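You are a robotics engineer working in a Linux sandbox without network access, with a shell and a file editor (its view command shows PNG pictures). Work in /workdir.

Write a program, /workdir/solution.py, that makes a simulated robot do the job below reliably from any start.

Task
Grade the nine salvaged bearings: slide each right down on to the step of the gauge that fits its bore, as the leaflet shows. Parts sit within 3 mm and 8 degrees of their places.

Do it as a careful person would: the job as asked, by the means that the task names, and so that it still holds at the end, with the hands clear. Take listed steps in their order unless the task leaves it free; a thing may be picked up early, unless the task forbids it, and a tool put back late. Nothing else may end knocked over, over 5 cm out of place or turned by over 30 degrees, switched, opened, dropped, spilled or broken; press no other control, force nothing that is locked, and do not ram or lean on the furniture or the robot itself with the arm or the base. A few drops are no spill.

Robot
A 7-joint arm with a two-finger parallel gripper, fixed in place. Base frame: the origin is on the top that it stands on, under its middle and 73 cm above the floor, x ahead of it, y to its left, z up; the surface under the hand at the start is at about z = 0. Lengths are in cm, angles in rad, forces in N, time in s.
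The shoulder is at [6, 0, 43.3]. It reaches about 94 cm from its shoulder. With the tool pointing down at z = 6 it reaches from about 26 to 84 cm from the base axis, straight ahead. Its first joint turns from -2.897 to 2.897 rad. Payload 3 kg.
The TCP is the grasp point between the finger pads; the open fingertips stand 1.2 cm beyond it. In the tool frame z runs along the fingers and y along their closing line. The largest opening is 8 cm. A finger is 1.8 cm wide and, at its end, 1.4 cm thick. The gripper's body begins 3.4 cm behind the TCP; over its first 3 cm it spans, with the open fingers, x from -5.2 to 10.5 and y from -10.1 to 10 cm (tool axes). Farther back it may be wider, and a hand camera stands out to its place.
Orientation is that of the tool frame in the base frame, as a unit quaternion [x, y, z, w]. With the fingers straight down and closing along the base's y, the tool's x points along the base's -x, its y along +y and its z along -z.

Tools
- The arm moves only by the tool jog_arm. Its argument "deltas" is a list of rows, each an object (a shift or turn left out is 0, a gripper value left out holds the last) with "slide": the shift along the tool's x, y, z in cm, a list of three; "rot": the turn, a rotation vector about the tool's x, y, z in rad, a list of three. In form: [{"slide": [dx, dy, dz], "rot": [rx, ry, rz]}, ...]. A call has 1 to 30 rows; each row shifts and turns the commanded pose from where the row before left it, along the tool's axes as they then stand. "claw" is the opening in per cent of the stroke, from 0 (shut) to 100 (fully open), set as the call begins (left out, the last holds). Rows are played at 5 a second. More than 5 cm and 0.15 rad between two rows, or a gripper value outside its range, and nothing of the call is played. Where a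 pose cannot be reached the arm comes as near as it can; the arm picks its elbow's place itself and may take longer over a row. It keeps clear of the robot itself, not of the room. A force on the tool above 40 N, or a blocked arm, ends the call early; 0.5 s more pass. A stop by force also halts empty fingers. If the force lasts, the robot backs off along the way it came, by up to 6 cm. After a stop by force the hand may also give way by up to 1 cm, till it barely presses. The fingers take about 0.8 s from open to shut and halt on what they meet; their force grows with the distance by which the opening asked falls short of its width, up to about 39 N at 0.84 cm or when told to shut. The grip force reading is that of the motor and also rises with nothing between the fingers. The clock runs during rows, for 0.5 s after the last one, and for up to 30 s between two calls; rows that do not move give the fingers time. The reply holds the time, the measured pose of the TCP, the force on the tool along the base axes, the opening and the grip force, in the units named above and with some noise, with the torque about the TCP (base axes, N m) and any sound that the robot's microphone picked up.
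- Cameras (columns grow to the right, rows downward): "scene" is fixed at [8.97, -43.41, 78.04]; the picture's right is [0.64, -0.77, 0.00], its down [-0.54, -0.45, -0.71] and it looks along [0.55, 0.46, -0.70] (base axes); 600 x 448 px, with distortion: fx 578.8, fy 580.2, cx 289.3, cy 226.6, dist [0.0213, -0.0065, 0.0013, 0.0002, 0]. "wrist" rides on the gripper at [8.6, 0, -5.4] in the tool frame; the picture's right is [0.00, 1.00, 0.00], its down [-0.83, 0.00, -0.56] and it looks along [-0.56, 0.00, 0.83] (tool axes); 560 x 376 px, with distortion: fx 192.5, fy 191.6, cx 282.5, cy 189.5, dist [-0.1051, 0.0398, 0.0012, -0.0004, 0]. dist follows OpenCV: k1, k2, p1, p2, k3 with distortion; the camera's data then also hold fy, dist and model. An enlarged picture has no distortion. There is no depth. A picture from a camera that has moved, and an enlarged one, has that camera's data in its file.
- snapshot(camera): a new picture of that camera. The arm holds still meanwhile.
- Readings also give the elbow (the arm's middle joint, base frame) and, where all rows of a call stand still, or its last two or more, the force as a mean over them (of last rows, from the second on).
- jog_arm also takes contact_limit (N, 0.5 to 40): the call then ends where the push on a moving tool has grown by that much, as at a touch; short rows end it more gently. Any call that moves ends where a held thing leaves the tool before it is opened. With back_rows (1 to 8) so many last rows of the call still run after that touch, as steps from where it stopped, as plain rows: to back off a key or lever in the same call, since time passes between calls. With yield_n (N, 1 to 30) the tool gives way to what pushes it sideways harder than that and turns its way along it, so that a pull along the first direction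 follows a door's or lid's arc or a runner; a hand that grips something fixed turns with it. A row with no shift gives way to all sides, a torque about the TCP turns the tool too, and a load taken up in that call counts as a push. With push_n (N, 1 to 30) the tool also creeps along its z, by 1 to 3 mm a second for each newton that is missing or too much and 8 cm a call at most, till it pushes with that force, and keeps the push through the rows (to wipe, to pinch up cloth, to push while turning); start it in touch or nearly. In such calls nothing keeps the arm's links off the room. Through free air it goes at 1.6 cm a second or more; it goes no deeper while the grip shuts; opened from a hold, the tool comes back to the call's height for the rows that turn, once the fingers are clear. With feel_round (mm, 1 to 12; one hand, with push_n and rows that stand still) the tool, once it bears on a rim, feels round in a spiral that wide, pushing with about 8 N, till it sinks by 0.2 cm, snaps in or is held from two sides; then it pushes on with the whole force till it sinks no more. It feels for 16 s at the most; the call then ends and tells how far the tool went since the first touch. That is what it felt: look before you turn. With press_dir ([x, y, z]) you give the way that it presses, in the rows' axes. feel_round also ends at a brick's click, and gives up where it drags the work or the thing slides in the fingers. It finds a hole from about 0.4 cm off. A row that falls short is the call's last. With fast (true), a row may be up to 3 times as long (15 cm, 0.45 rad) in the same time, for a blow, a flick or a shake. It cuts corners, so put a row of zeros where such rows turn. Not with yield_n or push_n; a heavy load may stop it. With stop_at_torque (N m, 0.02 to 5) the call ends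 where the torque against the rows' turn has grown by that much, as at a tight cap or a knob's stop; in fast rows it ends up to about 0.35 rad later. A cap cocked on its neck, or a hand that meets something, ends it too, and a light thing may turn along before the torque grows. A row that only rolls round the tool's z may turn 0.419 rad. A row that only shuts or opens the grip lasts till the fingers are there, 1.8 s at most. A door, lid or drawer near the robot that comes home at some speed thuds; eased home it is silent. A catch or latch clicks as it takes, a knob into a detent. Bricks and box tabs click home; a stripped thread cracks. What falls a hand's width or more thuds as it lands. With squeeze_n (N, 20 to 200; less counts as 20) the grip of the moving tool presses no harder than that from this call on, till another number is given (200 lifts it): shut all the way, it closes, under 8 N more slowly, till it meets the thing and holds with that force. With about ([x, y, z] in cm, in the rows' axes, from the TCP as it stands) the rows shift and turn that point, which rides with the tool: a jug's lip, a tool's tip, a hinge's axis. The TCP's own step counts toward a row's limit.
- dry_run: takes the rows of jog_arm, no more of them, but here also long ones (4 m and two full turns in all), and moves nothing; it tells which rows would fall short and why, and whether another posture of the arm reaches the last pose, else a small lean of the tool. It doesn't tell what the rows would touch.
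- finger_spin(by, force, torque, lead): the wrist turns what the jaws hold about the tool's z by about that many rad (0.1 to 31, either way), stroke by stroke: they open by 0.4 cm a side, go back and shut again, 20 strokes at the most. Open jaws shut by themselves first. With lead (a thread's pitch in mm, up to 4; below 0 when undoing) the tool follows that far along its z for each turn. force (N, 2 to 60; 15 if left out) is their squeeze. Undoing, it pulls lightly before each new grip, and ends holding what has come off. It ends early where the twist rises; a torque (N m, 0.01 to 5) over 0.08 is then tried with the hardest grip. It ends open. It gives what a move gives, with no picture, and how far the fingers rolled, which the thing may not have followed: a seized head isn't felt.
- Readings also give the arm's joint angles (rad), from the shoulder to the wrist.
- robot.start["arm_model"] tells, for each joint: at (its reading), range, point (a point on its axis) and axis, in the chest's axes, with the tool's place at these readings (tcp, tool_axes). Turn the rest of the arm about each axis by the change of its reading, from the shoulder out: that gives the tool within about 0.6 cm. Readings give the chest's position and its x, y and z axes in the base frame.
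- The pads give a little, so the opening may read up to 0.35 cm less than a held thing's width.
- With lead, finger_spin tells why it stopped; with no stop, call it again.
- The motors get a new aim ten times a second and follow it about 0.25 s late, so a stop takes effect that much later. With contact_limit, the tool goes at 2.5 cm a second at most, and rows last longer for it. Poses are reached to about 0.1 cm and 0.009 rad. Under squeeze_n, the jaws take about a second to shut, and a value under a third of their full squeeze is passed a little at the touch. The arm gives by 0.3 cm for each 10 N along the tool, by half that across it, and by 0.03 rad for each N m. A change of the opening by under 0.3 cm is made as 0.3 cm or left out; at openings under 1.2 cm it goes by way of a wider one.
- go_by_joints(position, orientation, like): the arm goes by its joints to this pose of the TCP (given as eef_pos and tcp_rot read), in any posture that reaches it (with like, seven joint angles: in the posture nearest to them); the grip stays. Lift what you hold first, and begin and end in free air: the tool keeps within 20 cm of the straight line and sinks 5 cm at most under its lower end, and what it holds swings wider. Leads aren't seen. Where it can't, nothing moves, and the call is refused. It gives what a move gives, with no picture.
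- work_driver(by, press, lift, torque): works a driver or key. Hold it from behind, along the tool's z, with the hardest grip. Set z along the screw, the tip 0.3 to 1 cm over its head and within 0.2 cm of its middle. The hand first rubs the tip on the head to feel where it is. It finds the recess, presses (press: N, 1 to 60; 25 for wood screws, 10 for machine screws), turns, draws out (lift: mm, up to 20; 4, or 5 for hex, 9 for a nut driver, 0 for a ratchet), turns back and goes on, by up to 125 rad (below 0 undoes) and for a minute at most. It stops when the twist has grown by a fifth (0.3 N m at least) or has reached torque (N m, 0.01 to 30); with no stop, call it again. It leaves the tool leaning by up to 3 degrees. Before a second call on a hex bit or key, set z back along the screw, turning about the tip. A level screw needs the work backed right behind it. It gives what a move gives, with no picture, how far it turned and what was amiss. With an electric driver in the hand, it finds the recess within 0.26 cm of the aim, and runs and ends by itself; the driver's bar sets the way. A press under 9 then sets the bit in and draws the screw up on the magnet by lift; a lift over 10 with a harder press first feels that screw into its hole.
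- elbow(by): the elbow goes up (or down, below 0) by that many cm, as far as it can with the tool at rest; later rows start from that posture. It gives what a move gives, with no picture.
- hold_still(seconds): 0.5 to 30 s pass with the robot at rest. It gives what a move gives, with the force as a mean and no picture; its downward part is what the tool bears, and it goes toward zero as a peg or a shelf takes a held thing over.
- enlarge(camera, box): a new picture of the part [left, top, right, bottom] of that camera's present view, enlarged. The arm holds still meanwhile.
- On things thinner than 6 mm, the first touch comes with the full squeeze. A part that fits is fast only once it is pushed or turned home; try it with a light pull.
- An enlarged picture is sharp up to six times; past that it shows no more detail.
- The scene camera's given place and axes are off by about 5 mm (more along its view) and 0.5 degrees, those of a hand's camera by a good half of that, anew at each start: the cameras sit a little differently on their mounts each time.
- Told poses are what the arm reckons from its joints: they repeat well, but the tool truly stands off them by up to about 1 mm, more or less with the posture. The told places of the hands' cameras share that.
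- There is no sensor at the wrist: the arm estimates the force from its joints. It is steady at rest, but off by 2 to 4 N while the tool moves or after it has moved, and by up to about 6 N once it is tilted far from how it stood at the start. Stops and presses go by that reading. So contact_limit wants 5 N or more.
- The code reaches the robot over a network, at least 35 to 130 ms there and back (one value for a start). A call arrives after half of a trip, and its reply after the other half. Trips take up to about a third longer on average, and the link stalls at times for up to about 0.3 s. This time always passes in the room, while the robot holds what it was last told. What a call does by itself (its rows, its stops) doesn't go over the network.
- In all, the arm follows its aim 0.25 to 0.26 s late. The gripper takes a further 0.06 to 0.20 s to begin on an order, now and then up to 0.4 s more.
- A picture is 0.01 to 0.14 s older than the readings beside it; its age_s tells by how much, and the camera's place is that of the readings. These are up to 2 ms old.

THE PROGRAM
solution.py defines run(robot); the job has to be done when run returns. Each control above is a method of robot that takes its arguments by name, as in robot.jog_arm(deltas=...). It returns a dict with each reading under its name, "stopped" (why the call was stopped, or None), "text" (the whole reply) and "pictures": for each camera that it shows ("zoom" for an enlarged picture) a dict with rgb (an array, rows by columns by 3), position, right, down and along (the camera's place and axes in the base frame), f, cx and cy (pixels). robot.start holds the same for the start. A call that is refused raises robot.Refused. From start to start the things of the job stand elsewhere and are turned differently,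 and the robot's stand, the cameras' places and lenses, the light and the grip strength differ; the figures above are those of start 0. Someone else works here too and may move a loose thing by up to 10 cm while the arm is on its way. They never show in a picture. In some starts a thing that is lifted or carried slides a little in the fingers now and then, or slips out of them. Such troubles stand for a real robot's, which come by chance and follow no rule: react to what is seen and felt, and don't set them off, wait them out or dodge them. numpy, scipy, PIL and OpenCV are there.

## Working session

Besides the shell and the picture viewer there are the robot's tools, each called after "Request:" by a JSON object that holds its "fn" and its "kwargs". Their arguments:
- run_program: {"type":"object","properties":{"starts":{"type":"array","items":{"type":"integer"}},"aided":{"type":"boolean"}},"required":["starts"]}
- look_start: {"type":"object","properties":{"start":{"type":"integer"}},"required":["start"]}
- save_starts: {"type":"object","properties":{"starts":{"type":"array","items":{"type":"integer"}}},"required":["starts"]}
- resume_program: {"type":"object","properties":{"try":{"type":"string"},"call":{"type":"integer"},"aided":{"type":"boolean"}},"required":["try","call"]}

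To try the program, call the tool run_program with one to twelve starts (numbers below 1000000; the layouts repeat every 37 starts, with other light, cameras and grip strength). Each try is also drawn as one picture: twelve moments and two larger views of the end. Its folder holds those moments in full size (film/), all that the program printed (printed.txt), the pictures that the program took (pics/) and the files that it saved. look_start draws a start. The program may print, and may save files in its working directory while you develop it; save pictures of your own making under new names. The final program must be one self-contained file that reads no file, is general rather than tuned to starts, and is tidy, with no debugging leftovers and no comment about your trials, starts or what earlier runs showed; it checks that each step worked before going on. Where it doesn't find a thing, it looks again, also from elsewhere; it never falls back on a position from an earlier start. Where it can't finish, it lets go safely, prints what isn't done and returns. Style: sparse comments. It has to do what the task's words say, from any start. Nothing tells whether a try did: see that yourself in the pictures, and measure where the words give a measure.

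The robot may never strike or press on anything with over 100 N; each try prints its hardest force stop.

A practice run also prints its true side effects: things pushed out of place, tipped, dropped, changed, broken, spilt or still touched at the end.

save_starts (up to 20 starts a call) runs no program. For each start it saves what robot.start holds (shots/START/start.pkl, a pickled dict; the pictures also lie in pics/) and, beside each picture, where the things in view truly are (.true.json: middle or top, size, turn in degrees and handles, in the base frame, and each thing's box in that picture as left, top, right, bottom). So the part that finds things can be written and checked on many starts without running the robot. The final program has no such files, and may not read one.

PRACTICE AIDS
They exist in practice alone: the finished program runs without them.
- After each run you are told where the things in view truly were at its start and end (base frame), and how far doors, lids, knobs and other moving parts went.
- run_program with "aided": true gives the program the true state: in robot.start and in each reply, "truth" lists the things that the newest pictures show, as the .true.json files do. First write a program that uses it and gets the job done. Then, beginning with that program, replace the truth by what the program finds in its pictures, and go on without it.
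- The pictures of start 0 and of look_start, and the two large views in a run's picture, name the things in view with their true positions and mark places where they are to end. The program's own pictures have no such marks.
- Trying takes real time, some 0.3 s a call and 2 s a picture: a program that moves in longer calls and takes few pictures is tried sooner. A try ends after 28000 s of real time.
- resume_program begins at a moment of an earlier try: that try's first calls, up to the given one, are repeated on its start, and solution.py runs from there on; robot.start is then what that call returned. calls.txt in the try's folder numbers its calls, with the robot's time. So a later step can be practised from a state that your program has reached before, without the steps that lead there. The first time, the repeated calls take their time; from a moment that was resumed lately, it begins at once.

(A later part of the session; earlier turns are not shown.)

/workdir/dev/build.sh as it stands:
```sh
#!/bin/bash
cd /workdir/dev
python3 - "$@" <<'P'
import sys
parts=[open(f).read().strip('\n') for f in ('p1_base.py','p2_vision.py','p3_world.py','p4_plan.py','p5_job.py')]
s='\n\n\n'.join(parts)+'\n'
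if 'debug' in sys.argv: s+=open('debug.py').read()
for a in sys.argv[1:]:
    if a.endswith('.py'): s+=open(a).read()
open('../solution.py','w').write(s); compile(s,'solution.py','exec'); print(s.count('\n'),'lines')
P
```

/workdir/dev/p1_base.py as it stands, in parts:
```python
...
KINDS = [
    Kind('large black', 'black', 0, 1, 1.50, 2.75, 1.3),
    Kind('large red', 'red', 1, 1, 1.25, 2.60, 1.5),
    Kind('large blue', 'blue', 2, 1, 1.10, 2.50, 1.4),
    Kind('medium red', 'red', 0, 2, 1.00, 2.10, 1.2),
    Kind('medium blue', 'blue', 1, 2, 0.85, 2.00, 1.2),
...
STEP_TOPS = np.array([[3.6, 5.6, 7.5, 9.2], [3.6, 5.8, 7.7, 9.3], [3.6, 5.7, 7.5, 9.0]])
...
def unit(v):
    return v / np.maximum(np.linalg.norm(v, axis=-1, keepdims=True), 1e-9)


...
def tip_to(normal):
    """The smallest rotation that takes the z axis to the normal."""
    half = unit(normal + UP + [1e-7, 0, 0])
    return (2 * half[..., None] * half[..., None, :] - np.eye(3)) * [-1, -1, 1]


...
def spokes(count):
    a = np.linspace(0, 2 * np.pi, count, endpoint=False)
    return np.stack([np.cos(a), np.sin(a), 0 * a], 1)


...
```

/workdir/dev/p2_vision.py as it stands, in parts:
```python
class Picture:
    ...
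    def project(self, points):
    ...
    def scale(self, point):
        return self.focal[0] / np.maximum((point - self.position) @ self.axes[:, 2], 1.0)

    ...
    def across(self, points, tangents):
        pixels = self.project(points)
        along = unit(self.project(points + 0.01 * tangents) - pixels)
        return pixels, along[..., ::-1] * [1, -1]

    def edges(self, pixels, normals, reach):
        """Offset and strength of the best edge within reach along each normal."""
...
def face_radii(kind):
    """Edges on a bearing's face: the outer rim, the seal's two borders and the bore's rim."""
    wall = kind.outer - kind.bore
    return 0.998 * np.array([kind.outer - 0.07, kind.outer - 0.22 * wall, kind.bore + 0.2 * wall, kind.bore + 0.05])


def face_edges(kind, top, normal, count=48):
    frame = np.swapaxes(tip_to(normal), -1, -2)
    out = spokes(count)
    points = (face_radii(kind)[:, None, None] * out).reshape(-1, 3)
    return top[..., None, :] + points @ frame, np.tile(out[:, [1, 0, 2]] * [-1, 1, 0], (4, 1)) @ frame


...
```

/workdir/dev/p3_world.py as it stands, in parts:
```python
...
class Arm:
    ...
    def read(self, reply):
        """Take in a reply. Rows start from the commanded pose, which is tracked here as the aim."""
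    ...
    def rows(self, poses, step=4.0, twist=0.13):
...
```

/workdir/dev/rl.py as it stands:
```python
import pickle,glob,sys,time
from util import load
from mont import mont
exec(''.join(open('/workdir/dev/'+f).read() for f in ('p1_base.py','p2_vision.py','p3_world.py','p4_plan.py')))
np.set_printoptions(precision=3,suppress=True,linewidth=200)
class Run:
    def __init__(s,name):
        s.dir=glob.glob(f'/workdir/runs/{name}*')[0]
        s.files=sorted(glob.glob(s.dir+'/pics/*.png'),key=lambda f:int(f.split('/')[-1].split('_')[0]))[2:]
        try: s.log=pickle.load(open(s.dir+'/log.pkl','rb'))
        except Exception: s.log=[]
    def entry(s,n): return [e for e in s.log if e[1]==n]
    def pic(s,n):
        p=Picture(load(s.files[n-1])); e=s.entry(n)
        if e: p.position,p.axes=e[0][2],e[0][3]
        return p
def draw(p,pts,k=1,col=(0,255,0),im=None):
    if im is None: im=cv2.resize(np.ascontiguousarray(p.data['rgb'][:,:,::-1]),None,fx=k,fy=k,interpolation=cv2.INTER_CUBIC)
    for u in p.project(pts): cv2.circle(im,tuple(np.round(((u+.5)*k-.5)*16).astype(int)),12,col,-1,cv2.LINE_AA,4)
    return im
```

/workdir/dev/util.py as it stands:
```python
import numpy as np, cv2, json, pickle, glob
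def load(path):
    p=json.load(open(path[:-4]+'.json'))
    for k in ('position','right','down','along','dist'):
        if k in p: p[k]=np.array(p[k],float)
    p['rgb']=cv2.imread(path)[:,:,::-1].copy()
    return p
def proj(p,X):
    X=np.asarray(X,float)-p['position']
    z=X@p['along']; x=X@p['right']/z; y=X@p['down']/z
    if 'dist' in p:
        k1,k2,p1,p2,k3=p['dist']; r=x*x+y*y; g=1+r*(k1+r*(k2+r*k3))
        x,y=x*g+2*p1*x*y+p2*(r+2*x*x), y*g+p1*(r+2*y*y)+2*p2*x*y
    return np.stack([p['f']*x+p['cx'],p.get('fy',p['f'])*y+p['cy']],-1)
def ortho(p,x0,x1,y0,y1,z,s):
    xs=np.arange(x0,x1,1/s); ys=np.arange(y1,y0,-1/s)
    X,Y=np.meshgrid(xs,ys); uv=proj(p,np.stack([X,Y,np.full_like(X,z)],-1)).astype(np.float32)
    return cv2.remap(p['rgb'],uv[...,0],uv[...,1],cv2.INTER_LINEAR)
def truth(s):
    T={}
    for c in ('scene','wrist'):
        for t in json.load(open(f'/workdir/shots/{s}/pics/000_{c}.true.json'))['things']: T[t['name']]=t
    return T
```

```bash
cd /workdir/dev; cat mont.py; cat > t_view.py <<'P'
from rl import *
R=Run(sys.argv[1]); ims=[]
for n in map(int,sys.argv[2:]):
    p=R.pic(n); e=R.entry(n)[0]
    im=cv2.resize(np.ascontiguousarray(p.data['rgb'][:,:,::-1]),None,fx=1,fy=1)
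    if e[0]=='rings' and e[6]:
        name,top,normal,sc=e[6][0]; k=[k for k in KINDS if k.name==name][0]
        im=draw(p,face_edges(k,top,normal,24)[0],im=im)
    cv2.putText(im,str(n),(5,20),0,0.6,(255,255,0),2); ims.append(im)
while len(ims)%3: ims.append(ims[0]*0)
cv2.imwrite('/tmp/v.png',np.vstack([np.hstack(ims[i:i+3]) for i in range(0,len(ims),3)]))
P
python3 t_view.py 012 17 23 31 36 41 47 52 57 74
```

```text
import sys,cv2,numpy as np
def mont(files,out,cols=3,w=600,h=448):
    ims=[]
    for f in files:
        i=cv2.imread(f) if isinstance(f,str) else f
        s=min(w/i.shape[1],h/i.shape[0]); i=cv2.resize(i,None,fx=s,fy=s,interpolation=cv2.INTER_AREA if s<1 else cv2.INTER_CUBIC)
        c=np.zeros((h,w,3),np.uint8); c[:i.shape[0],:i.shape[1]]=i[:h,:w]
        if isinstance(f,str): cv2.putText(c,f.split('/')[-1][:-4],(3,14),0,0.45,(0,255,0),1)
        ims.append(c)
    while len(ims)%cols: ims.append(np.zeros((h,w,3),np.uint8))
    cv2.imwrite(out,np.vstack([np.hstack(ims[i:i+cols]) for i in range(0,len(ims),cols)]))
if __name__=='__main__':
    cols,w,h=map(int,sys.argv[2].split(','))
    mont(sys.argv[3:],sys.argv[1],cols,w,h)
```

View /tmp/v.png

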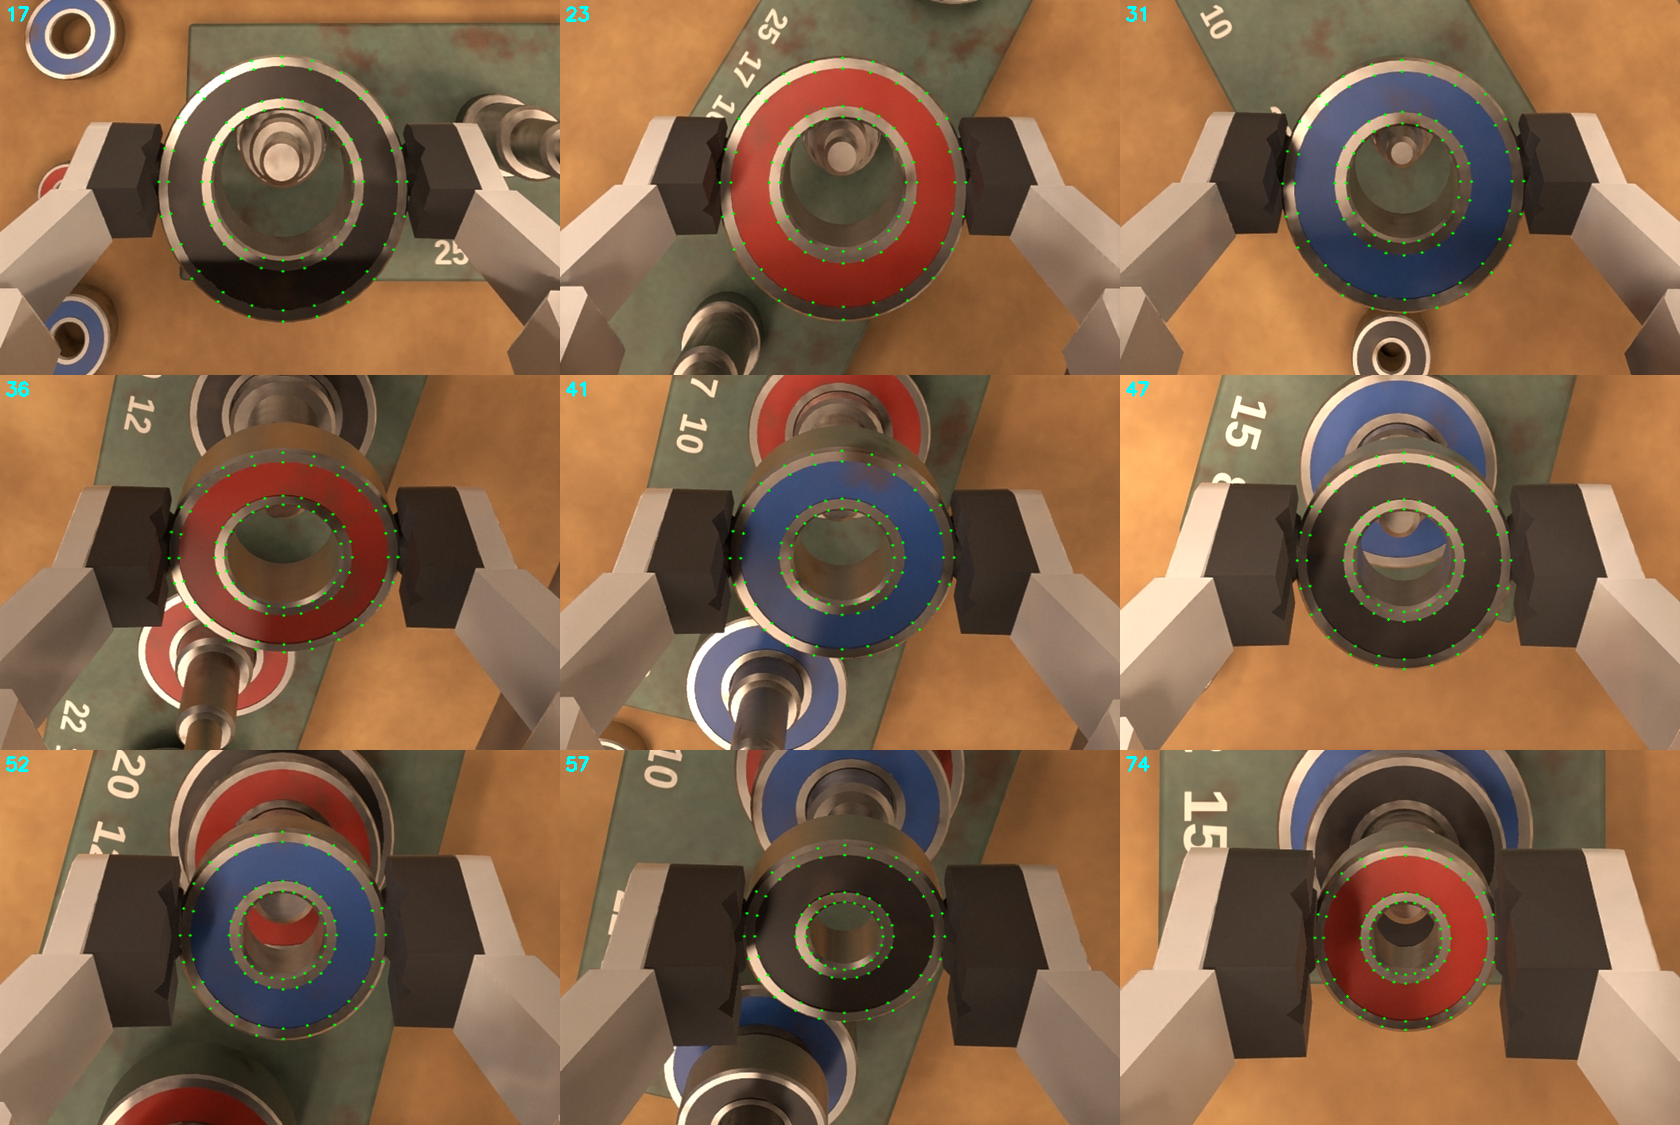

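```bash
cd /workdir/dev; cat > t_unroll.py <<'P'
from rl import *
R=Run(sys.argv[1]); ims=[]
for n in map(int,sys.argv[2:]):
    p=R.pic(n); e=R.entry(n)[0]
    name,top,normal,sc=e[6][0]; k=[k for k in KINDS if k.name==name][0]
    out=spokes(400)@tip_to(normal).T
    parts=[]
    for rs in (np.linspace(k.outer+0.1,k.outer-0.4,200),np.linspace(k.bore+0.35,k.bore-0.1,180)):
        pts=top+rs[:,None,None]*out
        im=cv2.remap(np.ascontiguousarray(p.data['rgb'][:,:,::-1]),*p.project(pts).astype(np.float32).transpose(2,0,1),cv2.INTER_CUBIC)
        im=np.clip(255*(im/255.)**0.6,0,255).astype(np.uint8)
        for r in list(face_radii(k))+[k.outer,k.bore]:
            y=(r-rs[0])/(rs[1]-rs[0])
            if 0<=y<len(rs): im[int(round(y)),::8]=(0,255,0) if r not in (k.outer,k.bore) else (255,255,0)
        parts.append(im)
    im=np.vstack(parts); cv2.putText(im,'%d %s'%(n,name),(5,195),0,0.5,(255,255,0),1); ims.append(im)
while len(ims)%4: ims.append(ims[0]*0)
cv2.imwrite('/tmp/v.png',np.vstack([np.hstack(ims[i:i+4]) for i in range(0,len(ims),4)]))
P
python3 t_unroll.py 012 17 23 31 36 41 47 52 57 74 70 79 53
```

```text
(no output)
```

View /tmp/v.png

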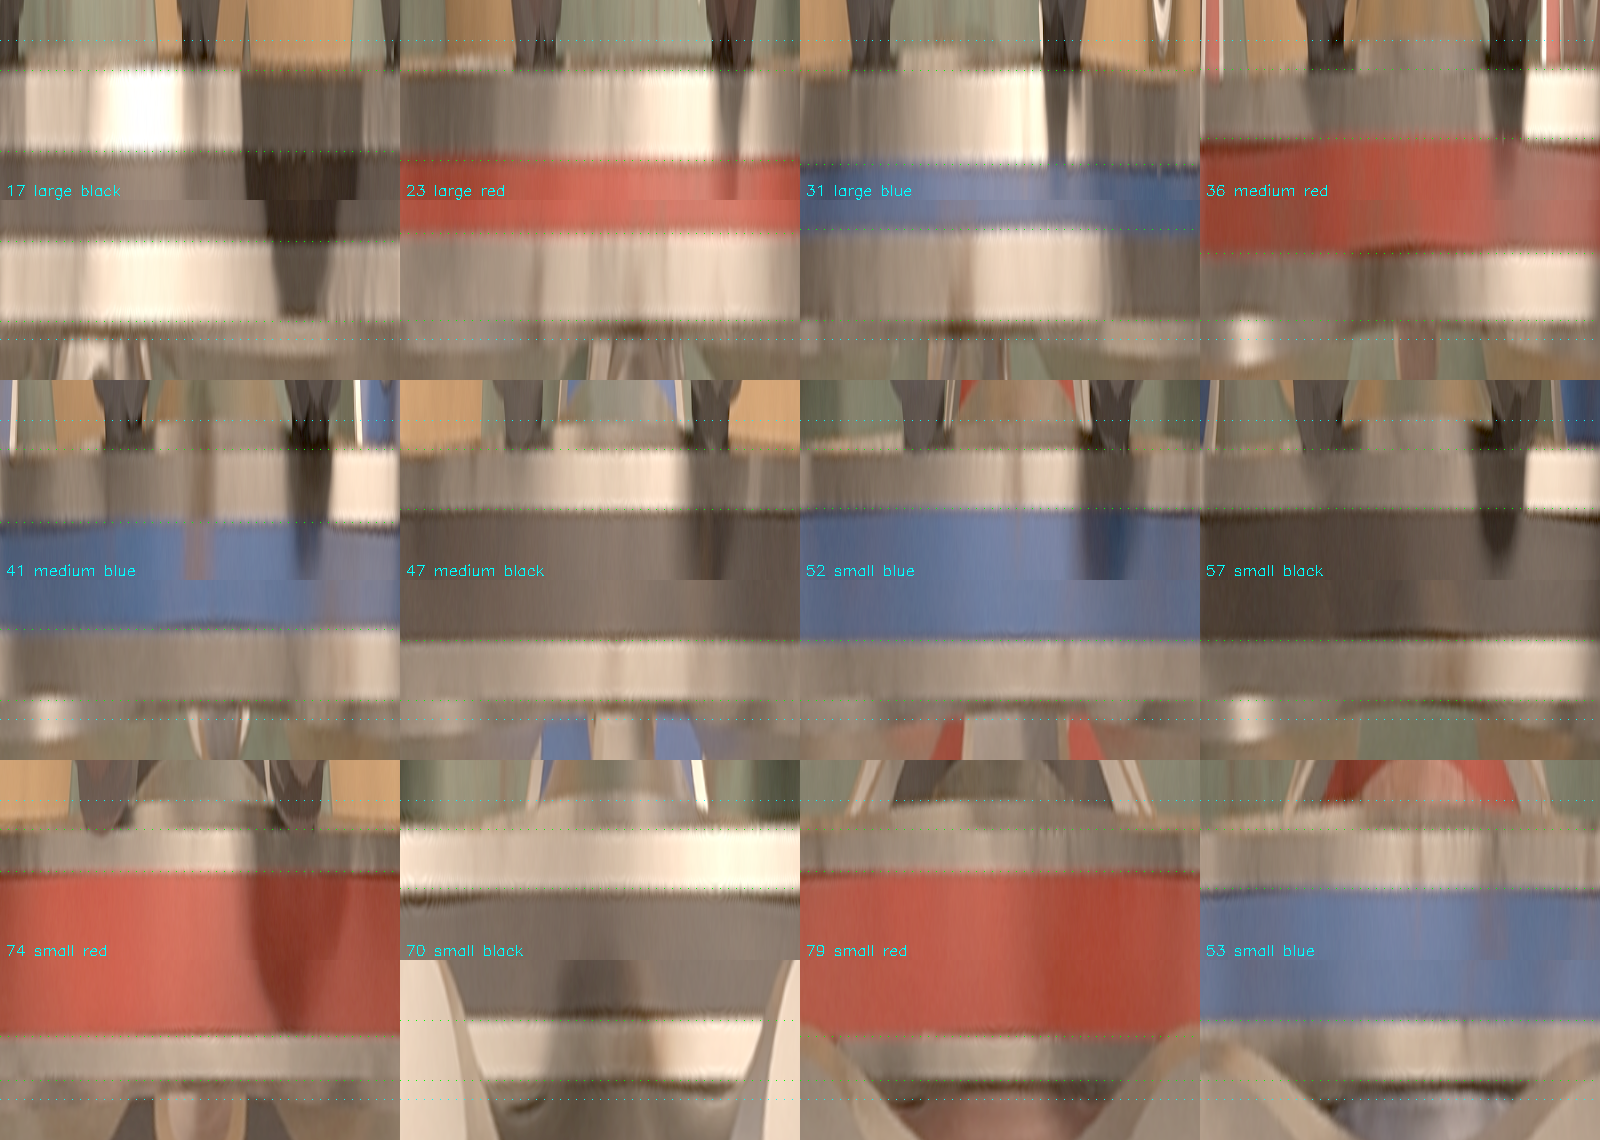

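```bash
cd /workdir/dev; cat > t_radii.py <<'P'
from rl import *
R=Run(sys.argv[1]); rows=[]
for e in R.log:
    if e[0]!='rings' or not e[6]: continue
    p=R.pic(e[1]); done=set()
    for name,top,normal,sc in e[6]:
        if name in done or sc<0.75: continue
        done.add(name); k=[k for k in KINDS if k.name==name][0]
        pts,tan=face_edges(k,top,normal,96)
        px,nr=p.across(pts,tan); off,st=p.edges(px,nr,3)
        out=unit(pts-top); gain=((p.project(pts+0.01*out)-px)*nr).sum(1)/0.01
        d=(off/gain).reshape(4,-1); ok=(st>6).reshape(4,-1)
        r=face_radii(k)+np.array([np.median(a[b]) if b.sum()>10 else np.nan for a,b in zip(d,ok)])
        t=e[7][name+' bearing']; c=np.array(t['centre'])
        if abs(c[2]-1.2-k.width/2)<0.07: c[2]=1.2+k.width/2; w='L'
        elif abs(c[2]-STEP_TOPS[k.post,k.step-1]-k.width/2)<0.07: c[2]=STEP_TOPS[k.post,k.step-1]+k.width/2; w='S'
        else: w='H'
        tt=c+normal*k.width/2; D=np.linalg.norm(top-p.position); s=(tt-p.position)@(top-p.position)/D**2
        rows.append((KINDS.index(k),w,D,p.scale(top),s,r,e[1]))
rows.sort(key=lambda r:r[:3])
for i,w,D,sc,s,r,n in rows:
    k=KINDS[i]; wall=k.outer-k.bore
    print('%-13s %s #%2d D %.1f px/cm %3.0f s %.4f dD %.2f'%(k.name,w,n,D,sc,s,(s-1)*D),'r',r,' true-scaled', np.array([k.outer-s*r[0],(k.outer-s*r[1])/wall,(s*r[2]-k.bore)/wall,s*r[3]-k.bore]))
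pickle.dump(rows,open('/tmp/radii_%s.pkl'%sys.argv[1],'wb'))
P
python3 t_radii.py 012
```

```text
large black   H #15 D 10.3 px/cm  46 s 1.0103 dD 0.11 r [2.674 2.473 1.747 1.548]  true-scaled [0.048 0.201 0.212 0.064]
large black   H #17 D 10.3 px/cm  46 s 1.0036 dD 0.04 r [2.677 2.473 1.746 1.547]  true-scaled [0.064 0.215 0.202 0.053]
large black   L #14 D 18.0 px/cm  28 s 1.0079 dD 0.14 r [2.675 2.471 1.749 1.543]  true-scaled [0.054 0.207 0.21  0.055]
large black   L #13 D 26.3 px/cm  15 s 1.0058 dD 0.15 r [2.685 2.463 1.759 1.529]  true-scaled [0.05  0.218 0.215 0.038]
large black   S #18 D 10.3 px/cm  47 s 1.0113 dD 0.12 r [2.672 2.474 1.747 1.548]  true-scaled [0.048 0.199 0.213 0.065]
large black   S #19 D 17.8 px/cm  42 s 1.0083 dD 0.15 r [2.675 2.472 1.747 1.548]  true-scaled [0.053 0.206 0.209 0.06 ]
large red     H #21 D 10.1 px/cm  48 s 1.0119 dD 0.12 r [2.522 2.304 1.517 1.299]  true-scaled [0.048 0.199 0.211 0.065]
large red     H #23 D 10.1 px/cm  49 s 1.0090 dD 0.09 r [2.522 2.305 1.517 1.3  ]  true-scaled [0.056 0.203 0.208 0.062]
large red     L #20 D 17.7 px/cm  29 s 1.0085 dD 0.15 r [2.524 2.303 1.518 1.291]  true-scaled [0.055 0.205 0.208 0.052]
large red     L #11 D 26.5 px/cm  15 s 1.0060 dD 0.16 r [2.528 2.296 1.524 1.279]  true-scaled [0.057 0.215 0.21  0.037]
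large red     L #10 D 29.1 px/cm  15 s 1.0047 dD 0.14 r [2.53  2.298 1.521 1.279]  true-scaled [0.058 0.216 0.206 0.035]
large red     S #24 D 10.1 px/cm  49 s 1.0118 dD 0.12 r [2.522 2.305 1.517 1.3  ]  true-scaled [0.048 0.198 0.211 0.066]
large red     S #25 D 17.6 px/cm  44 s 1.0082 dD 0.14 r [2.525 2.301 1.514 1.301]  true-scaled [0.055 0.207 0.205 0.062]
large blue    H #29 D 10.2 px/cm  50 s 1.0063 dD 0.06 r [2.42  2.19  1.375 1.148]  true-scaled [0.064 0.212 0.203 0.055]
large blue    H #31 D 10.2 px/cm  50 s 1.0060 dD 0.06 r [2.422 2.191 1.373 1.149]  true-scaled [0.064 0.211 0.201 0.056]
large blue    L #28 D 17.7 px/cm  30 s 1.0090 dD 0.16 r [2.42  2.194 1.377 1.144]  true-scaled [0.058 0.205 0.207 0.054]
large blue    L #26 D 17.8 px/cm  29 s 1.0103 dD 0.18 r [2.424 2.192 1.38  1.145]  true-scaled [0.051 0.204 0.21  0.057]
large blue    L #27 D 27.2 px/cm  15 s 1.0073 dD 0.20 r [2.429 2.183 1.389 1.128]  true-scaled [0.053 0.215 0.214 0.036]
large blue    L #12 D 28.1 px/cm  15 s 1.0082 dD 0.23 r [2.436 2.179 1.385 1.126]  true-scaled [0.044 0.216 0.212 0.035]
large blue    S #32 D 17.2 px/cm  45 s 1.0094 dD 0.16 r [2.42  2.191 1.372 1.15 ]  true-scaled [0.057 0.206 0.204 0.061]
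medium red    H #36 D 10.3 px/cm  56 s 1.0116 dD 0.12 r [2.02  1.856 1.215 1.051]  true-scaled [0.057 0.203 0.208 0.064]
medium red    H #34 D 10.4 px/cm  56 s 1.0116 dD 0.12 r [2.023 1.857 1.215 1.055]  true-scaled [0.054 0.202 0.208 0.067]
medium red    L #33 D 17.1 px/cm  32 s 1.0139 dD 0.24 r [2.031 1.852 1.212 1.053]  true-scaled [0.041 0.202 0.208 0.067]
medium red    L #12 D 26.9 px/cm  15 s 1.0048 dD 0.13 r [2.031 1.848 1.225 1.034]  true-scaled [0.059 0.221 0.21  0.039]
medium red    L #13 D 28.3 px/cm  15 s 1.0068 dD 0.19 r [2.047 1.832 1.233 1.018]  true-scaled [0.039 0.232 0.22  0.024]
medium red    S #37 D 15.0 px/cm  51 s 1.0092 dD 0.14 r [2.02  1.855 1.215 1.053]  true-scaled [0.061 0.207 0.206 0.062]
medium blue   H #39 D 10.3 px/cm  58 s 1.0119 dD 0.12 r [1.92  1.748 1.076 0.9  ]  true-scaled [0.057 0.201 0.207 0.061]
medium blue   H #41 D 10.3 px/cm  58 s 1.0116 dD 0.12 r [1.921 1.747 1.076 0.903]  true-scaled [0.057 0.202 0.207 0.063]
medium blue   L #38 D 17.3 px/cm  33 s 1.0103 dD 0.18 r [1.924 1.746 1.078 0.888]  true-scaled [0.057 0.205 0.208 0.047]
medium blue   L #10 D 26.7 px/cm  15 s 1.0076 dD 0.20 r [1.936 1.737 1.087 0.88 ]  true-scaled [0.049 0.217 0.213 0.037]
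medium blue   L #11 D 30.0 px/cm  15 s 1.0057 dD 0.17 r [1.926 1.745 1.086 0.881]  true-scaled [0.063 0.214 0.211 0.036]
medium blue   S #43 D 15.2 px/cm  52 s 1.0094 dD 0.14 r [1.92  1.746 1.076 0.902]  true-scaled [0.062 0.207 0.205 0.061]
medium black  H #47 D 10.5 px/cm  64 s 1.0119 dD 0.12 r [1.673 1.526 0.946 0.801]  true-scaled [0.057 0.206 0.207 0.061]
medium black  H #45 D 10.5 px/cm  63 s 1.0118 dD 0.12 r [1.673 1.526 0.947 0.803]  true-scaled [0.058 0.206 0.208 0.062]
medium black  L #44 D 17.9 px/cm  34 s 1.0113 dD 0.20 r [1.679 1.526 0.949 0.796]  true-scaled [0.052 0.207 0.21  0.055]
medium black  L #10 D 27.5 px/cm  15 s 1.0082 dD 0.22 r [1.696 1.509 0.964 0.77 ]  true-scaled [0.04  0.228 0.222 0.026]
medium black  L #11 D 31.1 px/cm  15 s 1.0090 dD 0.28 r [1.701 1.515 0.957 0.763]  true-scaled [0.034 0.222 0.215 0.02 ]
medium black  S #48 D 15.3 px/cm  56 s 1.0106 dD 0.16 r [1.672 1.528 0.949 0.801]  true-scaled [0.06  0.206 0.209 0.059]
small blue    H #50 D 10.5 px/cm  67 s 1.0152 dD 0.16 r [1.524 1.379 0.796 0.649]  true-scaled [0.053 0.2   0.208 0.059]
small blue    H #52 D 10.5 px/cm  67 s 1.0155 dD 0.16 r [1.522 1.378 0.797 0.654]  true-scaled [0.054 0.2   0.21  0.065]
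small blue    L #49 D 18.1 px/cm  35 s 1.0105 dD 0.19 r [1.524 1.379 0.799 0.648]  true-scaled [0.06  0.207 0.208 0.055]
small blue    L #11 D 26.8 px/cm  15 s 1.0084 dD 0.23 r [1.539 1.366 0.814 0.622]  true-scaled [0.048 0.222 0.221 0.027]
small blue    L #10 D 30.7 px/cm  15 s 1.0050 dD 0.15 r [1.539 1.367 0.812 0.622]  true-scaled [0.053 0.226 0.216 0.025]
small blue    S #53 D 13.8 px/cm  59 s 1.0107 dD 0.15 r [1.522 1.379 0.797 0.653]  true-scaled [0.062 0.206 0.206 0.06 ]
small black   H #58 D 10.6 px/cm  70 s 1.0148 dD 0.16 r [1.424 1.275 0.699 0.554]  true-scaled [0.055 0.206 0.209 0.062]
small black   H #55 D 10.6 px/cm  70 s 1.0211 dD 0.22 r [1.425 1.277 0.698 0.552]  true-scaled [0.045 0.196 0.212 0.063]
small black   H #61 D 10.6 px/cm  71 s 1.0111 dD 0.12 r [1.424 1.275 0.699 0.555]  true-scaled [0.06  0.21  0.207 0.061]
small black   H #62 D 10.6 px/cm  71 s 1.0134 dD 0.14 r [1.423 1.276 0.699 0.554]  true-scaled [0.058 0.207 0.208 0.062]
small black   H #63 D 10.6 px/cm  71 s 1.0189 dD 0.20 r [1.423 1.276 0.699 0.554]  true-scaled [0.05  0.2   0.212 0.064]
small black   H #65 D 10.6 px/cm  71 s 1.0182 dD 0.19 r [1.423 1.276 0.699 0.554]  true-scaled [0.051 0.201 0.212 0.064]
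small black   H #59 D 10.6 px/cm  71 s 1.0093 dD 0.10 r [1.424 1.276 0.699 0.554]  true-scaled [0.063 0.212 0.206 0.059]
small black   H #67 D 10.6 px/cm  70 s 1.0120 dD 0.13 r [1.423 1.276 0.7   0.555]  true-scaled [0.06  0.208 0.209 0.061]
small black   H #69 D 10.6 px/cm  70 s 1.0151 dD 0.16 r [1.424 1.277 0.701 0.554]  true-scaled [0.054 0.204 0.211 0.063]
small black   H #66 D 10.6 px/cm  71 s 1.0116 dD 0.12 r [1.424 1.277 0.7   0.554]  true-scaled [0.06  0.208 0.208 0.061]
small black   H #57 D 10.6 px/cm  70 s 1.0167 dD 0.18 r [1.423 1.276 0.698 0.556]  true-scaled [0.053 0.202 0.21  0.065]
small black   L #54 D 17.6 px/cm  36 s 1.0104 dD 0.18 r [1.424 1.276 0.702 0.551]  true-scaled [0.061 0.21  0.209 0.057]
small black   L #12 D 27.4 px/cm  15 s 1.0109 dD 0.30 r [1.443 1.253 0.723 0.522]  true-scaled [0.041 0.233 0.231 0.028]
small black   L #27 D 27.5 px/cm  15 s 1.0185 dD 0.51 r [1.438 1.262 0.714 0.518]  true-scaled [0.035 0.214 0.227 0.028]
small black   L #13 D 29.9 px/cm  15 s 1.0082 dD 0.25 r [1.448 1.253 0.723 0.519]  true-scaled [0.04  0.237 0.229 0.023]
small black   S #70 D 13.1 px/cm  61 s 1.0116 dD 0.15 r [1.425 1.276 0.7   0.555]  true-scaled [0.058 0.209 0.208 0.061]
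small red     H #72 D 10.7 px/cm  79 s 1.0152 dD 0.16 r [1.126 1.019 0.559 0.455]  true-scaled [0.057 0.206 0.21  0.062]
small red     H #74 D 10.7 px/cm  80 s 1.0164 dD 0.18 r [1.125 1.021 0.56  0.455]  true-scaled [0.057 0.203 0.211 0.063]
small red     H #78 D 10.7 px/cm  80 s 1.0105 dD 0.11 r [1.126 1.021 0.559 0.456]  true-scaled [0.062 0.211 0.206 0.06 ]
small red     H #75 D 10.7 px/cm  80 s 1.0174 dD 0.19 r [1.125 1.021 0.559 0.456]  true-scaled [0.055 0.201 0.211 0.064]
small red     H #76 D 10.7 px/cm  80 s 1.0160 dD 0.17 r [1.126 1.021 0.559 0.455]  true-scaled [0.056 0.203 0.21  0.063]
small red     L #71 D 18.2 px/cm  39 s 1.0138 dD 0.25 r [1.127 1.019 0.562 0.451]  true-scaled [0.058 0.208 0.213 0.058]
small red     L #38 D 18.4 px/cm  32 s 1.0120 dD 0.22 r [1.132 1.015 0.568 0.445]  true-scaled [0.055 0.216 0.218 0.05 ]
small red     L #11 D 28.0 px/cm  15 s 1.0025 dD 0.07 r [1.153 0.992 0.592 0.417]  true-scaled [0.044 0.256 0.242 0.018]
small red     S #79 D 13.6 px/cm  68 s 1.0132 dD 0.18 r [1.124 1.022 0.559 0.455]  true-scaled [0.061 0.206 0.208 0.061]
```

```bash
cd /workdir/dev; python3 - <<'P'
import json
for t in json.load(open('../shots/3/pics/000_scene.true.json'))['things']: print(t)
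s=open('p2_vision.py').read()
s=s.replace("""    wall = kind.outer - kind.bore
    return 0.998 * np.array([kind.outer - 0.07, kind.outer - 0.22 * wall, kind.bore + 0.2 * wall, kind.bore + 0.05])
""","""    race = 0.207 * (kind.outer - kind.bore)
    return np.array([kind.outer - 0.06, kind.outer - race, kind.bore + race, kind.bore + 0.06])
""")
open('p2_vision.py','w').write(s)
P
./build.sh debug
```

```text
{'name': 'large black bearing', 'centre': [43.3, 63.0, 1.9], 'size': [5.5, 5.5, 1.3], 'yaw': -87.0, 'tilt': 0, 'foot_top_z': [1.2, 2.5], 'box': [375, 333, 408, 367]}
{'name': 'medium red bearing', 'centre': [54.4, 61.5, 1.8], 'size': [4.2, 4.2, 1.2], 'yaw': 174.0, 'tilt': 0, 'foot_top_z': [1.2, 2.4], 'box': [331, 376, 356, 403]}
{'name': 'small blue bearing', 'centre': [22.5, 20.8, 1.7], 'size': [3.2, 3.2, 1.0], 'yaw': -98.0, 'tilt': 0, 'foot_top_z': [1.2, 2.2], 'box': [292, 147, 307, 161]}
{'name': 'large red bearing', 'centre': [15.6, 22.6, 2.0], 'size': [5.2, 5.2, 1.5], 'yaw': 45.0, 'tilt': 0, 'foot_top_z': [1.2, 2.7], 'box': [315, 131, 338, 152]}
{'name': 'medium blue bearing', 'centre': [18.0, 33.9, 1.8], 'size': [4.0, 4.0, 1.2], 'yaw': 54.0, 'tilt': 0, 'foot_top_z': [1.2, 2.4], 'box': [348, 166, 368, 185]}
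{'name': 'small black bearing', 'centre': [47.6, 50.2, 1.7], 'size': [3.0, 3.0, 0.9], 'yaw': 137.0, 'tilt': 0, 'foot_top_z': [1.2, 2.1], 'box': [312, 309, 329, 327]}
{'name': 'large blue bearing', 'centre': [57.1, 44.9, 1.9], 'size': [5.0, 5.0, 1.4], 'yaw': 112.0, 'tilt': 0, 'foot_top_z': [1.2, 2.6], 'box': [249, 319, 277, 348]}
{'name': 'medium black bearing', 'centre': [6.8, 24.4, 1.5], 'size': [3.5, 3.5, 1.1], 'yaw': -19.0, 'tilt': 41, 'foot_top_z': [-0.5, 3.5], 'box': [349, 123, 364, 129]}
{'name': 'small red bearing', 'centre': [21.9, 28.3, 1.6], 'size': [2.4, 2.4, 0.8], 'yaw': 45.0, 'tilt': 0, 'foot_top_z': [1.2, 2.0], 'box': [321, 166, 331, 177]}
{'name': 'leaflet', 'centre': [12.6, 62.5, 13.3], 'size': [42.0, 19.3, 26.5], 'yaw': 55.0, 'tilt': 0, 'foot_top_z': [0.0, 26.5], 'box': [405, 65, 602, 354]}
{'name': 'bearing gauge', 'centre': [32.9, 42.1, 5.3], 'size': [25.0, 10.0, 8.1], 'yaw': 45.0, 'tilt': 0, 'foot_top_z': [1.2, 9.3], 'box': [313, 181, 373, 299]}
{'name': 'bearing board', 'centre': [33.9, 41.0, 0.6], 'size': [61.0, 29.0, 1.2], 'yaw': 45.0, 'tilt': 0, 'foot_top_z': [0.0, 1.2], 'box': [257, 128, 431, 403]}
1264 lines
```

Request:
{"fn": "run_program", "kwargs": {"starts": [29,9], "aided": true}}

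```text
start 29: the program ran to its end; ended at 393 s after 218 calls; force stops 0; side effects: none; picture: runs/013_start29/film.png
truly, at the start (base frame, cm): large black bearing middle [73.3, 7.9, 1.9], turned -33.0 degrees; medium red bearing middle [79.5, -0.5, 1.8], turned 0.0 degrees; small blue bearing middle [36.3, -12.6, 1.7], turned -77.0 degrees; large red bearing middle [20.0, -5.1, 1.4], turned 154.0 degrees; medium blue bearing middle [35.0, 12.6, 1.8], turned -165.0 degrees; small black bearing middle [74.4, -6.1, 1.7], turned -4.0 degrees; large blue bearing middle [72.1, -12.2, 1.9], turned -167.0 degrees; medium black bearing middle [27.4, 12.4, 1.8], turned -62.0 degrees; small red bearing middle [38.3, -6.6, 1.6], turned 133.0 degrees; leaflet middle [45.0, 29.5, 13.3], turned -5.0 degrees; bearing gauge middle [53.0, 1.5, 5.3], turned 0.0 degrees; bearing board middle [53.0, 0.0, 0.6], turned 0.0 degrees
truly, at the end (base frame, cm): large black bearing middle [44.5, 2.0, 4.3], turned -93.0 degrees; medium red bearing middle [44.5, 2.0, 6.2], turned -91.0 degrees; small blue bearing middle [44.5, 2.0, 8.0], turned -47.0 degrees; large red bearing middle [53.0, 2.0, 4.4], turned 80.0 degrees; medium blue bearing middle [53.0, 2.0, 6.4], turned 135.0 degrees; small black bearing middle [53.0, 2.0, 8.2], turned -64.0 degrees; large blue bearing middle [61.5, 2.0, 4.3], turned -106.0 degrees; medium black bearing middle [61.5, 2.0, 6.3], turned -122.0 degrees; small red bearing middle [61.5, 2.0, 7.9], turned -151.0 degrees; bearing gauge middle [53.0, 1.5, 5.3], turned 0.0 degrees; bearing board middle [53.0, 0.0, 0.6], turned 0.0 degrees; leaflet middle [45.0, 29.5, 13.3], turned -5.0 degrees
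0.93 c [44.54  1.93 10.52] tilt 0.6 ERR [0.04 0.03 0.02]/0
  [ 400 1.0] measure_held: top [-0.38  0.01  0.57] pitch 34.5 roll -0.0 w 3.12
  [ 411 0.9] find_rings: #50 doubt
        small blue 0.90 c [44.51  1.95  8.  ] tilt 0.2 ERR [ 0.01 -0.05  0.  ]/0
  [ 411 6.7] grade: ======== small blue True [44.5, 2.0, 8.0]
  [ 418 1.7] go: cost 0.9 opt [60. 35.  0.] at [74.44 -6.06 10.59] q [ 0.2   1.13 -0.24  1.18 -0.31  1.22 -0.84] plan-q [ 0.09  0.02 -0.14  0.    0.13 -0.03 -0.06]
  [ 420 0.6] find_rings: #51 doubt
        small black 0.97 c [74.39 -6.11  1.66] tilt 0.5 ERR [-0.01 -0.01 -0.04]/0
  [ 431 0.6] find_rings: #52 doubt
        small black 0.93 c [74.33 -6.15  9.41] tilt 0.2 ERR [-0.07 -0.05  0.01]/0
  [ 431 0.7] measure_held: top [-0.46  0.01  0.65] pitch 35.1 roll 0.3 w 2.88
  [ 436 0.6] go: cost 0.3 opt [0. 0.] at [56.89  1.95 13.08] q [ 0.24  0.72 -0.23  1.82  0.18  1.23 -0.09] plan-q [ 0.21  0.01 -0.23  0.    0.16  0.01 -0.11]
  [ 437 0.2] locate_post: #53 post 1 shift [0.02 0.01 0.01] score 0.89
  [ 441 1.0] find_rings: #54 doubt
        small black 0.93 c [53.01  2.01 10.54] tilt 0.2 ERR [0.01 0.01 0.04]/0
  [ 441 1.0] measure_held: top [-0.45  0.01  0.65] pitch 34.8 roll 0.2 w 2.88
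  [ 452 1.8] find_rings: #55 doubt
        small black 0.88 c [52.97  1.94  8.17] tilt 0.4 ERR [-0.03 -0.06 -0.03]/0
  [ 452 6.9] grade: ======== small black True [53.0, 2.0, 8.2]
  [ 461 4.0] go: cost 1.2 opt [-75.  35.   0.] at [38.17 -6.63 10.63] q [-0.    0.42 -0.32  2.57  0.95  0.81  0.1 ] plan-q [ 0.46  0.03 -0.42 -0.02  0.2   0.13 -0.13]
  [ 463 0.7] find_rings: #56 doubt
        small red 0.87 c [38.3  -6.64  1.62] tilt 0.5 ERR [ 0.   -0.04  0.02]/0
  [ 474 0.8] find_rings: #57 doubt
        small red 0.85 c [38.28 -6.59  9.4 ] tilt 0.4 ERR [-0.02  0.01 -0.  ]/0
  [ 474 0.8] measure_held: top [-0.49  0.01  0.77] pitch 35.2 roll 0.0 w 2.28
  [ 480 0.7] go: cost 0.4 opt [0. 0.] at [65.37  2.01 12.87] q [ 0.18  0.96 -0.21  1.37  0.18  1.45 -0.07] plan-q [ 0.16  0.01 -0.21 -0.    0.17  0.01 -0.1 ]
  [ 482 0.2] locate_post: #58 post 2 shift [ 0.02 -0.04  0.01] score 0.88
  [ 485 0.8] find_rings: #59 doubt
        small red 0.94 c [61.44  2.   10.22] tilt 0.3 ERR [-0.06 -0.    0.02]/0
  [ 485 0.9] measure_held: top [-0.48  0.01  0.76] pitch 34.9 roll -0.1 w 2.28
  [ 496 1.2] find_rings: #60 doubt
        small red 0.87 c [61.47  1.97  7.88] tilt 0.5 ERR [-0.03 -0.03 -0.02]/0
  [ 496 8.9] grade: ======== small red True [61.5, 2.0, 7.9]
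All nine bearings are seated.

start 9: the program ran to its end; ended at 448 s after 265 calls; force stops 0; side effects: none; picture: runs/013_start9/film.png
truly, at the start (base frame, cm): large black bearing middle [53.3, -46.1, 1.9], turned 70.0 degrees; medium red bearing middle [49.1, -55.1, 1.8], turned 160.0 degrees; small blue bearing middle [13.4, -29.8, 1.7], turned -146.0 degrees; large red bearing middle [9.6, -21.4, 2.0], turned -176.0 degrees; medium blue bearing middle [24.5, -19.4, 1.8], turned -98.0 degrees; small black bearing middle [40.4, -51.8, 1.7], turned 95.0 degrees; large blue bearing middle [38.0, -63.8, 1.9], turned 116.0 degrees; medium black bearing middle [16.5, -11.6, 1.8], turned -9.0 degrees; small red bearing middle [19.0, -23.5, 1.6], turned -79.0 degrees; bearing gauge middle [31.5, -36.4, 5.3], turned -45.0 degrees; bearing board middle [30.4, -37.5, 0.6], turned -45.0 degrees
truly, at the end (base frame, cm): large black bearing middle [25.8, -30.1, 4.3], turned -19.0 degrees; medium red bearing middle [25.8, -30.1, 6.2], turned 85.0 degrees; small blue bearing middle [25.8, -30.1, 8.0], turned -101.0 degrees; large red bearing middle [31.8, -36.1, 4.4], turned -145.0 degrees; medium blue bearing middle [31.9, -36.1, 6.4], turned -116.0 degrees; small black bearing middle [31.8, -36.1, 8.2], turned 96.0 degrees; large blue bearing middle [37.8, -42.1, 4.3], turned 36.0 degrees; medium black bearing middle [37.8, -42.1, 6.3], turned -39.0 degrees; small red bearing middle [37.8, -42.1, 7.9], turned 11.0 degrees; bearing gauge middle [31.5, -36.4, 5.3], turned -45.0 degrees; bearing board middle [30.4, -37.5, 0.6], turned -45.0 degrees; leaflet middle [52.3, -15.7, 13.3], turned -39.0 degrees
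TOP jog_arm stopped in row 6: the force on the tool changed by as much as was asked; the commanded pos [37.85, -42.08, 10.5] [0.7, 1.1, 0.9] 2.27
    EXTRA {'stopped in row 6': "the force on the tool changed by as much as was asked; the commanded pose now lies on the row's line, as far along as the tool got"}
  [ 538 0.8] find_rings: #67 doubt
        small red 0.93 c [ 37.84 -42.15   9.26] tilt 0.3 ERR [-0.06 -0.05  0.06]/0
  [ 538 0.8] measure_held: top [-0.5  -0.05  0.71] pitch 34.2 roll -0.2 w 2.27
  [ 543 0.7] find_rings: #68 doubt
        small red 0.89 c [ 37.94 -42.15  11.43] tilt 0.2 ERR [ 0.04 -0.05  0.03]/0
  [ 543 0.8] measure_held: top [-0.51 -0.05  0.71] pitch 34.4 roll -0.3 w 2.27
  [ 547 0.5] go: cost 0.1 opt [-60.   0.] at [ 39.94 -45.61  12.73] q [-0.87  0.87 -0.09  1.54  0.12  1.35  0.02] plan-q [ 0.09  0.01 -0.1  -0.01  0.07  0.01 -0.05]
  [ 548 0.2] locate_post: #69 post 2 shift [-0.01  0.03  0.02] score 0.84
  [ 552 0.7] find_rings: #70 doubt
        small red 0.91 c [ 37.87 -42.2   10.26] tilt 0.3 ERR [-0.03 -0.    0.06]/0
  [ 552 0.8] measure_held: top [-0.5  -0.05  0.71] pitch 34.3 roll -0.4 w 2.27
    STOP jog_arm stopped in row 7: the force on the tool changed by as much as was asked; the commanded pos [37.91, -42.12, 10.54] [0.4, 0.9, 1.7] 2.27
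    EXTRA {'stopped in row 7': "the force on the tool changed by as much as was asked; the commanded pose now lies on the row's line, as far along as the tool got"}
  [ 562 0.8] find_rings: #71 doubt
        small red 0.93 c [ 37.9  -42.17   9.29] tilt 0.6 ERR [-0.   -0.07 -0.01]/1
  [ 562 0.8] measure_held: top [-0.5  -0.05  0.71] pitch 33.6 roll -0.4 w 2.27
  [ 567 0.8] find_rings: #72 doubt
        small red 0.90 c [ 37.91 -42.2   11.48] tilt 0.4 ERR [ 0.01 -0.   -0.02]/1
  [ 567 0.8] measure_held: top [-0.51 -0.05  0.71] pitch 33.9 roll -0.5 w 2.27
  [ 572 0.6] go: cost 0.1 opt [-60.   0.] at [ 39.99 -45.7   12.78] q [-0.86  0.86 -0.11  1.55  0.13  1.33  0.02] plan-q [ 0.1   0.   -0.12 -0.    0.08  0.   -0.06]
  [ 573 0.2] locate_post: #73 post 2 shift [-0.02  0.01  0.03] score 0.82
  [ 577 0.8] find_rings: #74 doubt
        small red 0.91 c [ 37.83 -42.04  10.26] tilt 0.1 ERR [ 0.03 -0.04  0.06]/0
  [ 577 0.8] measure_held: top [-0.51 -0.05  0.71] pitch 33.8 roll -0.5 w 2.27
  [ 589 1.0] find_rings: #75 doubt
        small red 0.84 c [ 37.84 -42.11   7.93] tilt 0.4 ERR [ 0.04 -0.01  0.03]/0
  [ 589 19.0] grade: ======== small red True [37.8, -42.1, 7.9]
All nine bearings are seated.
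```

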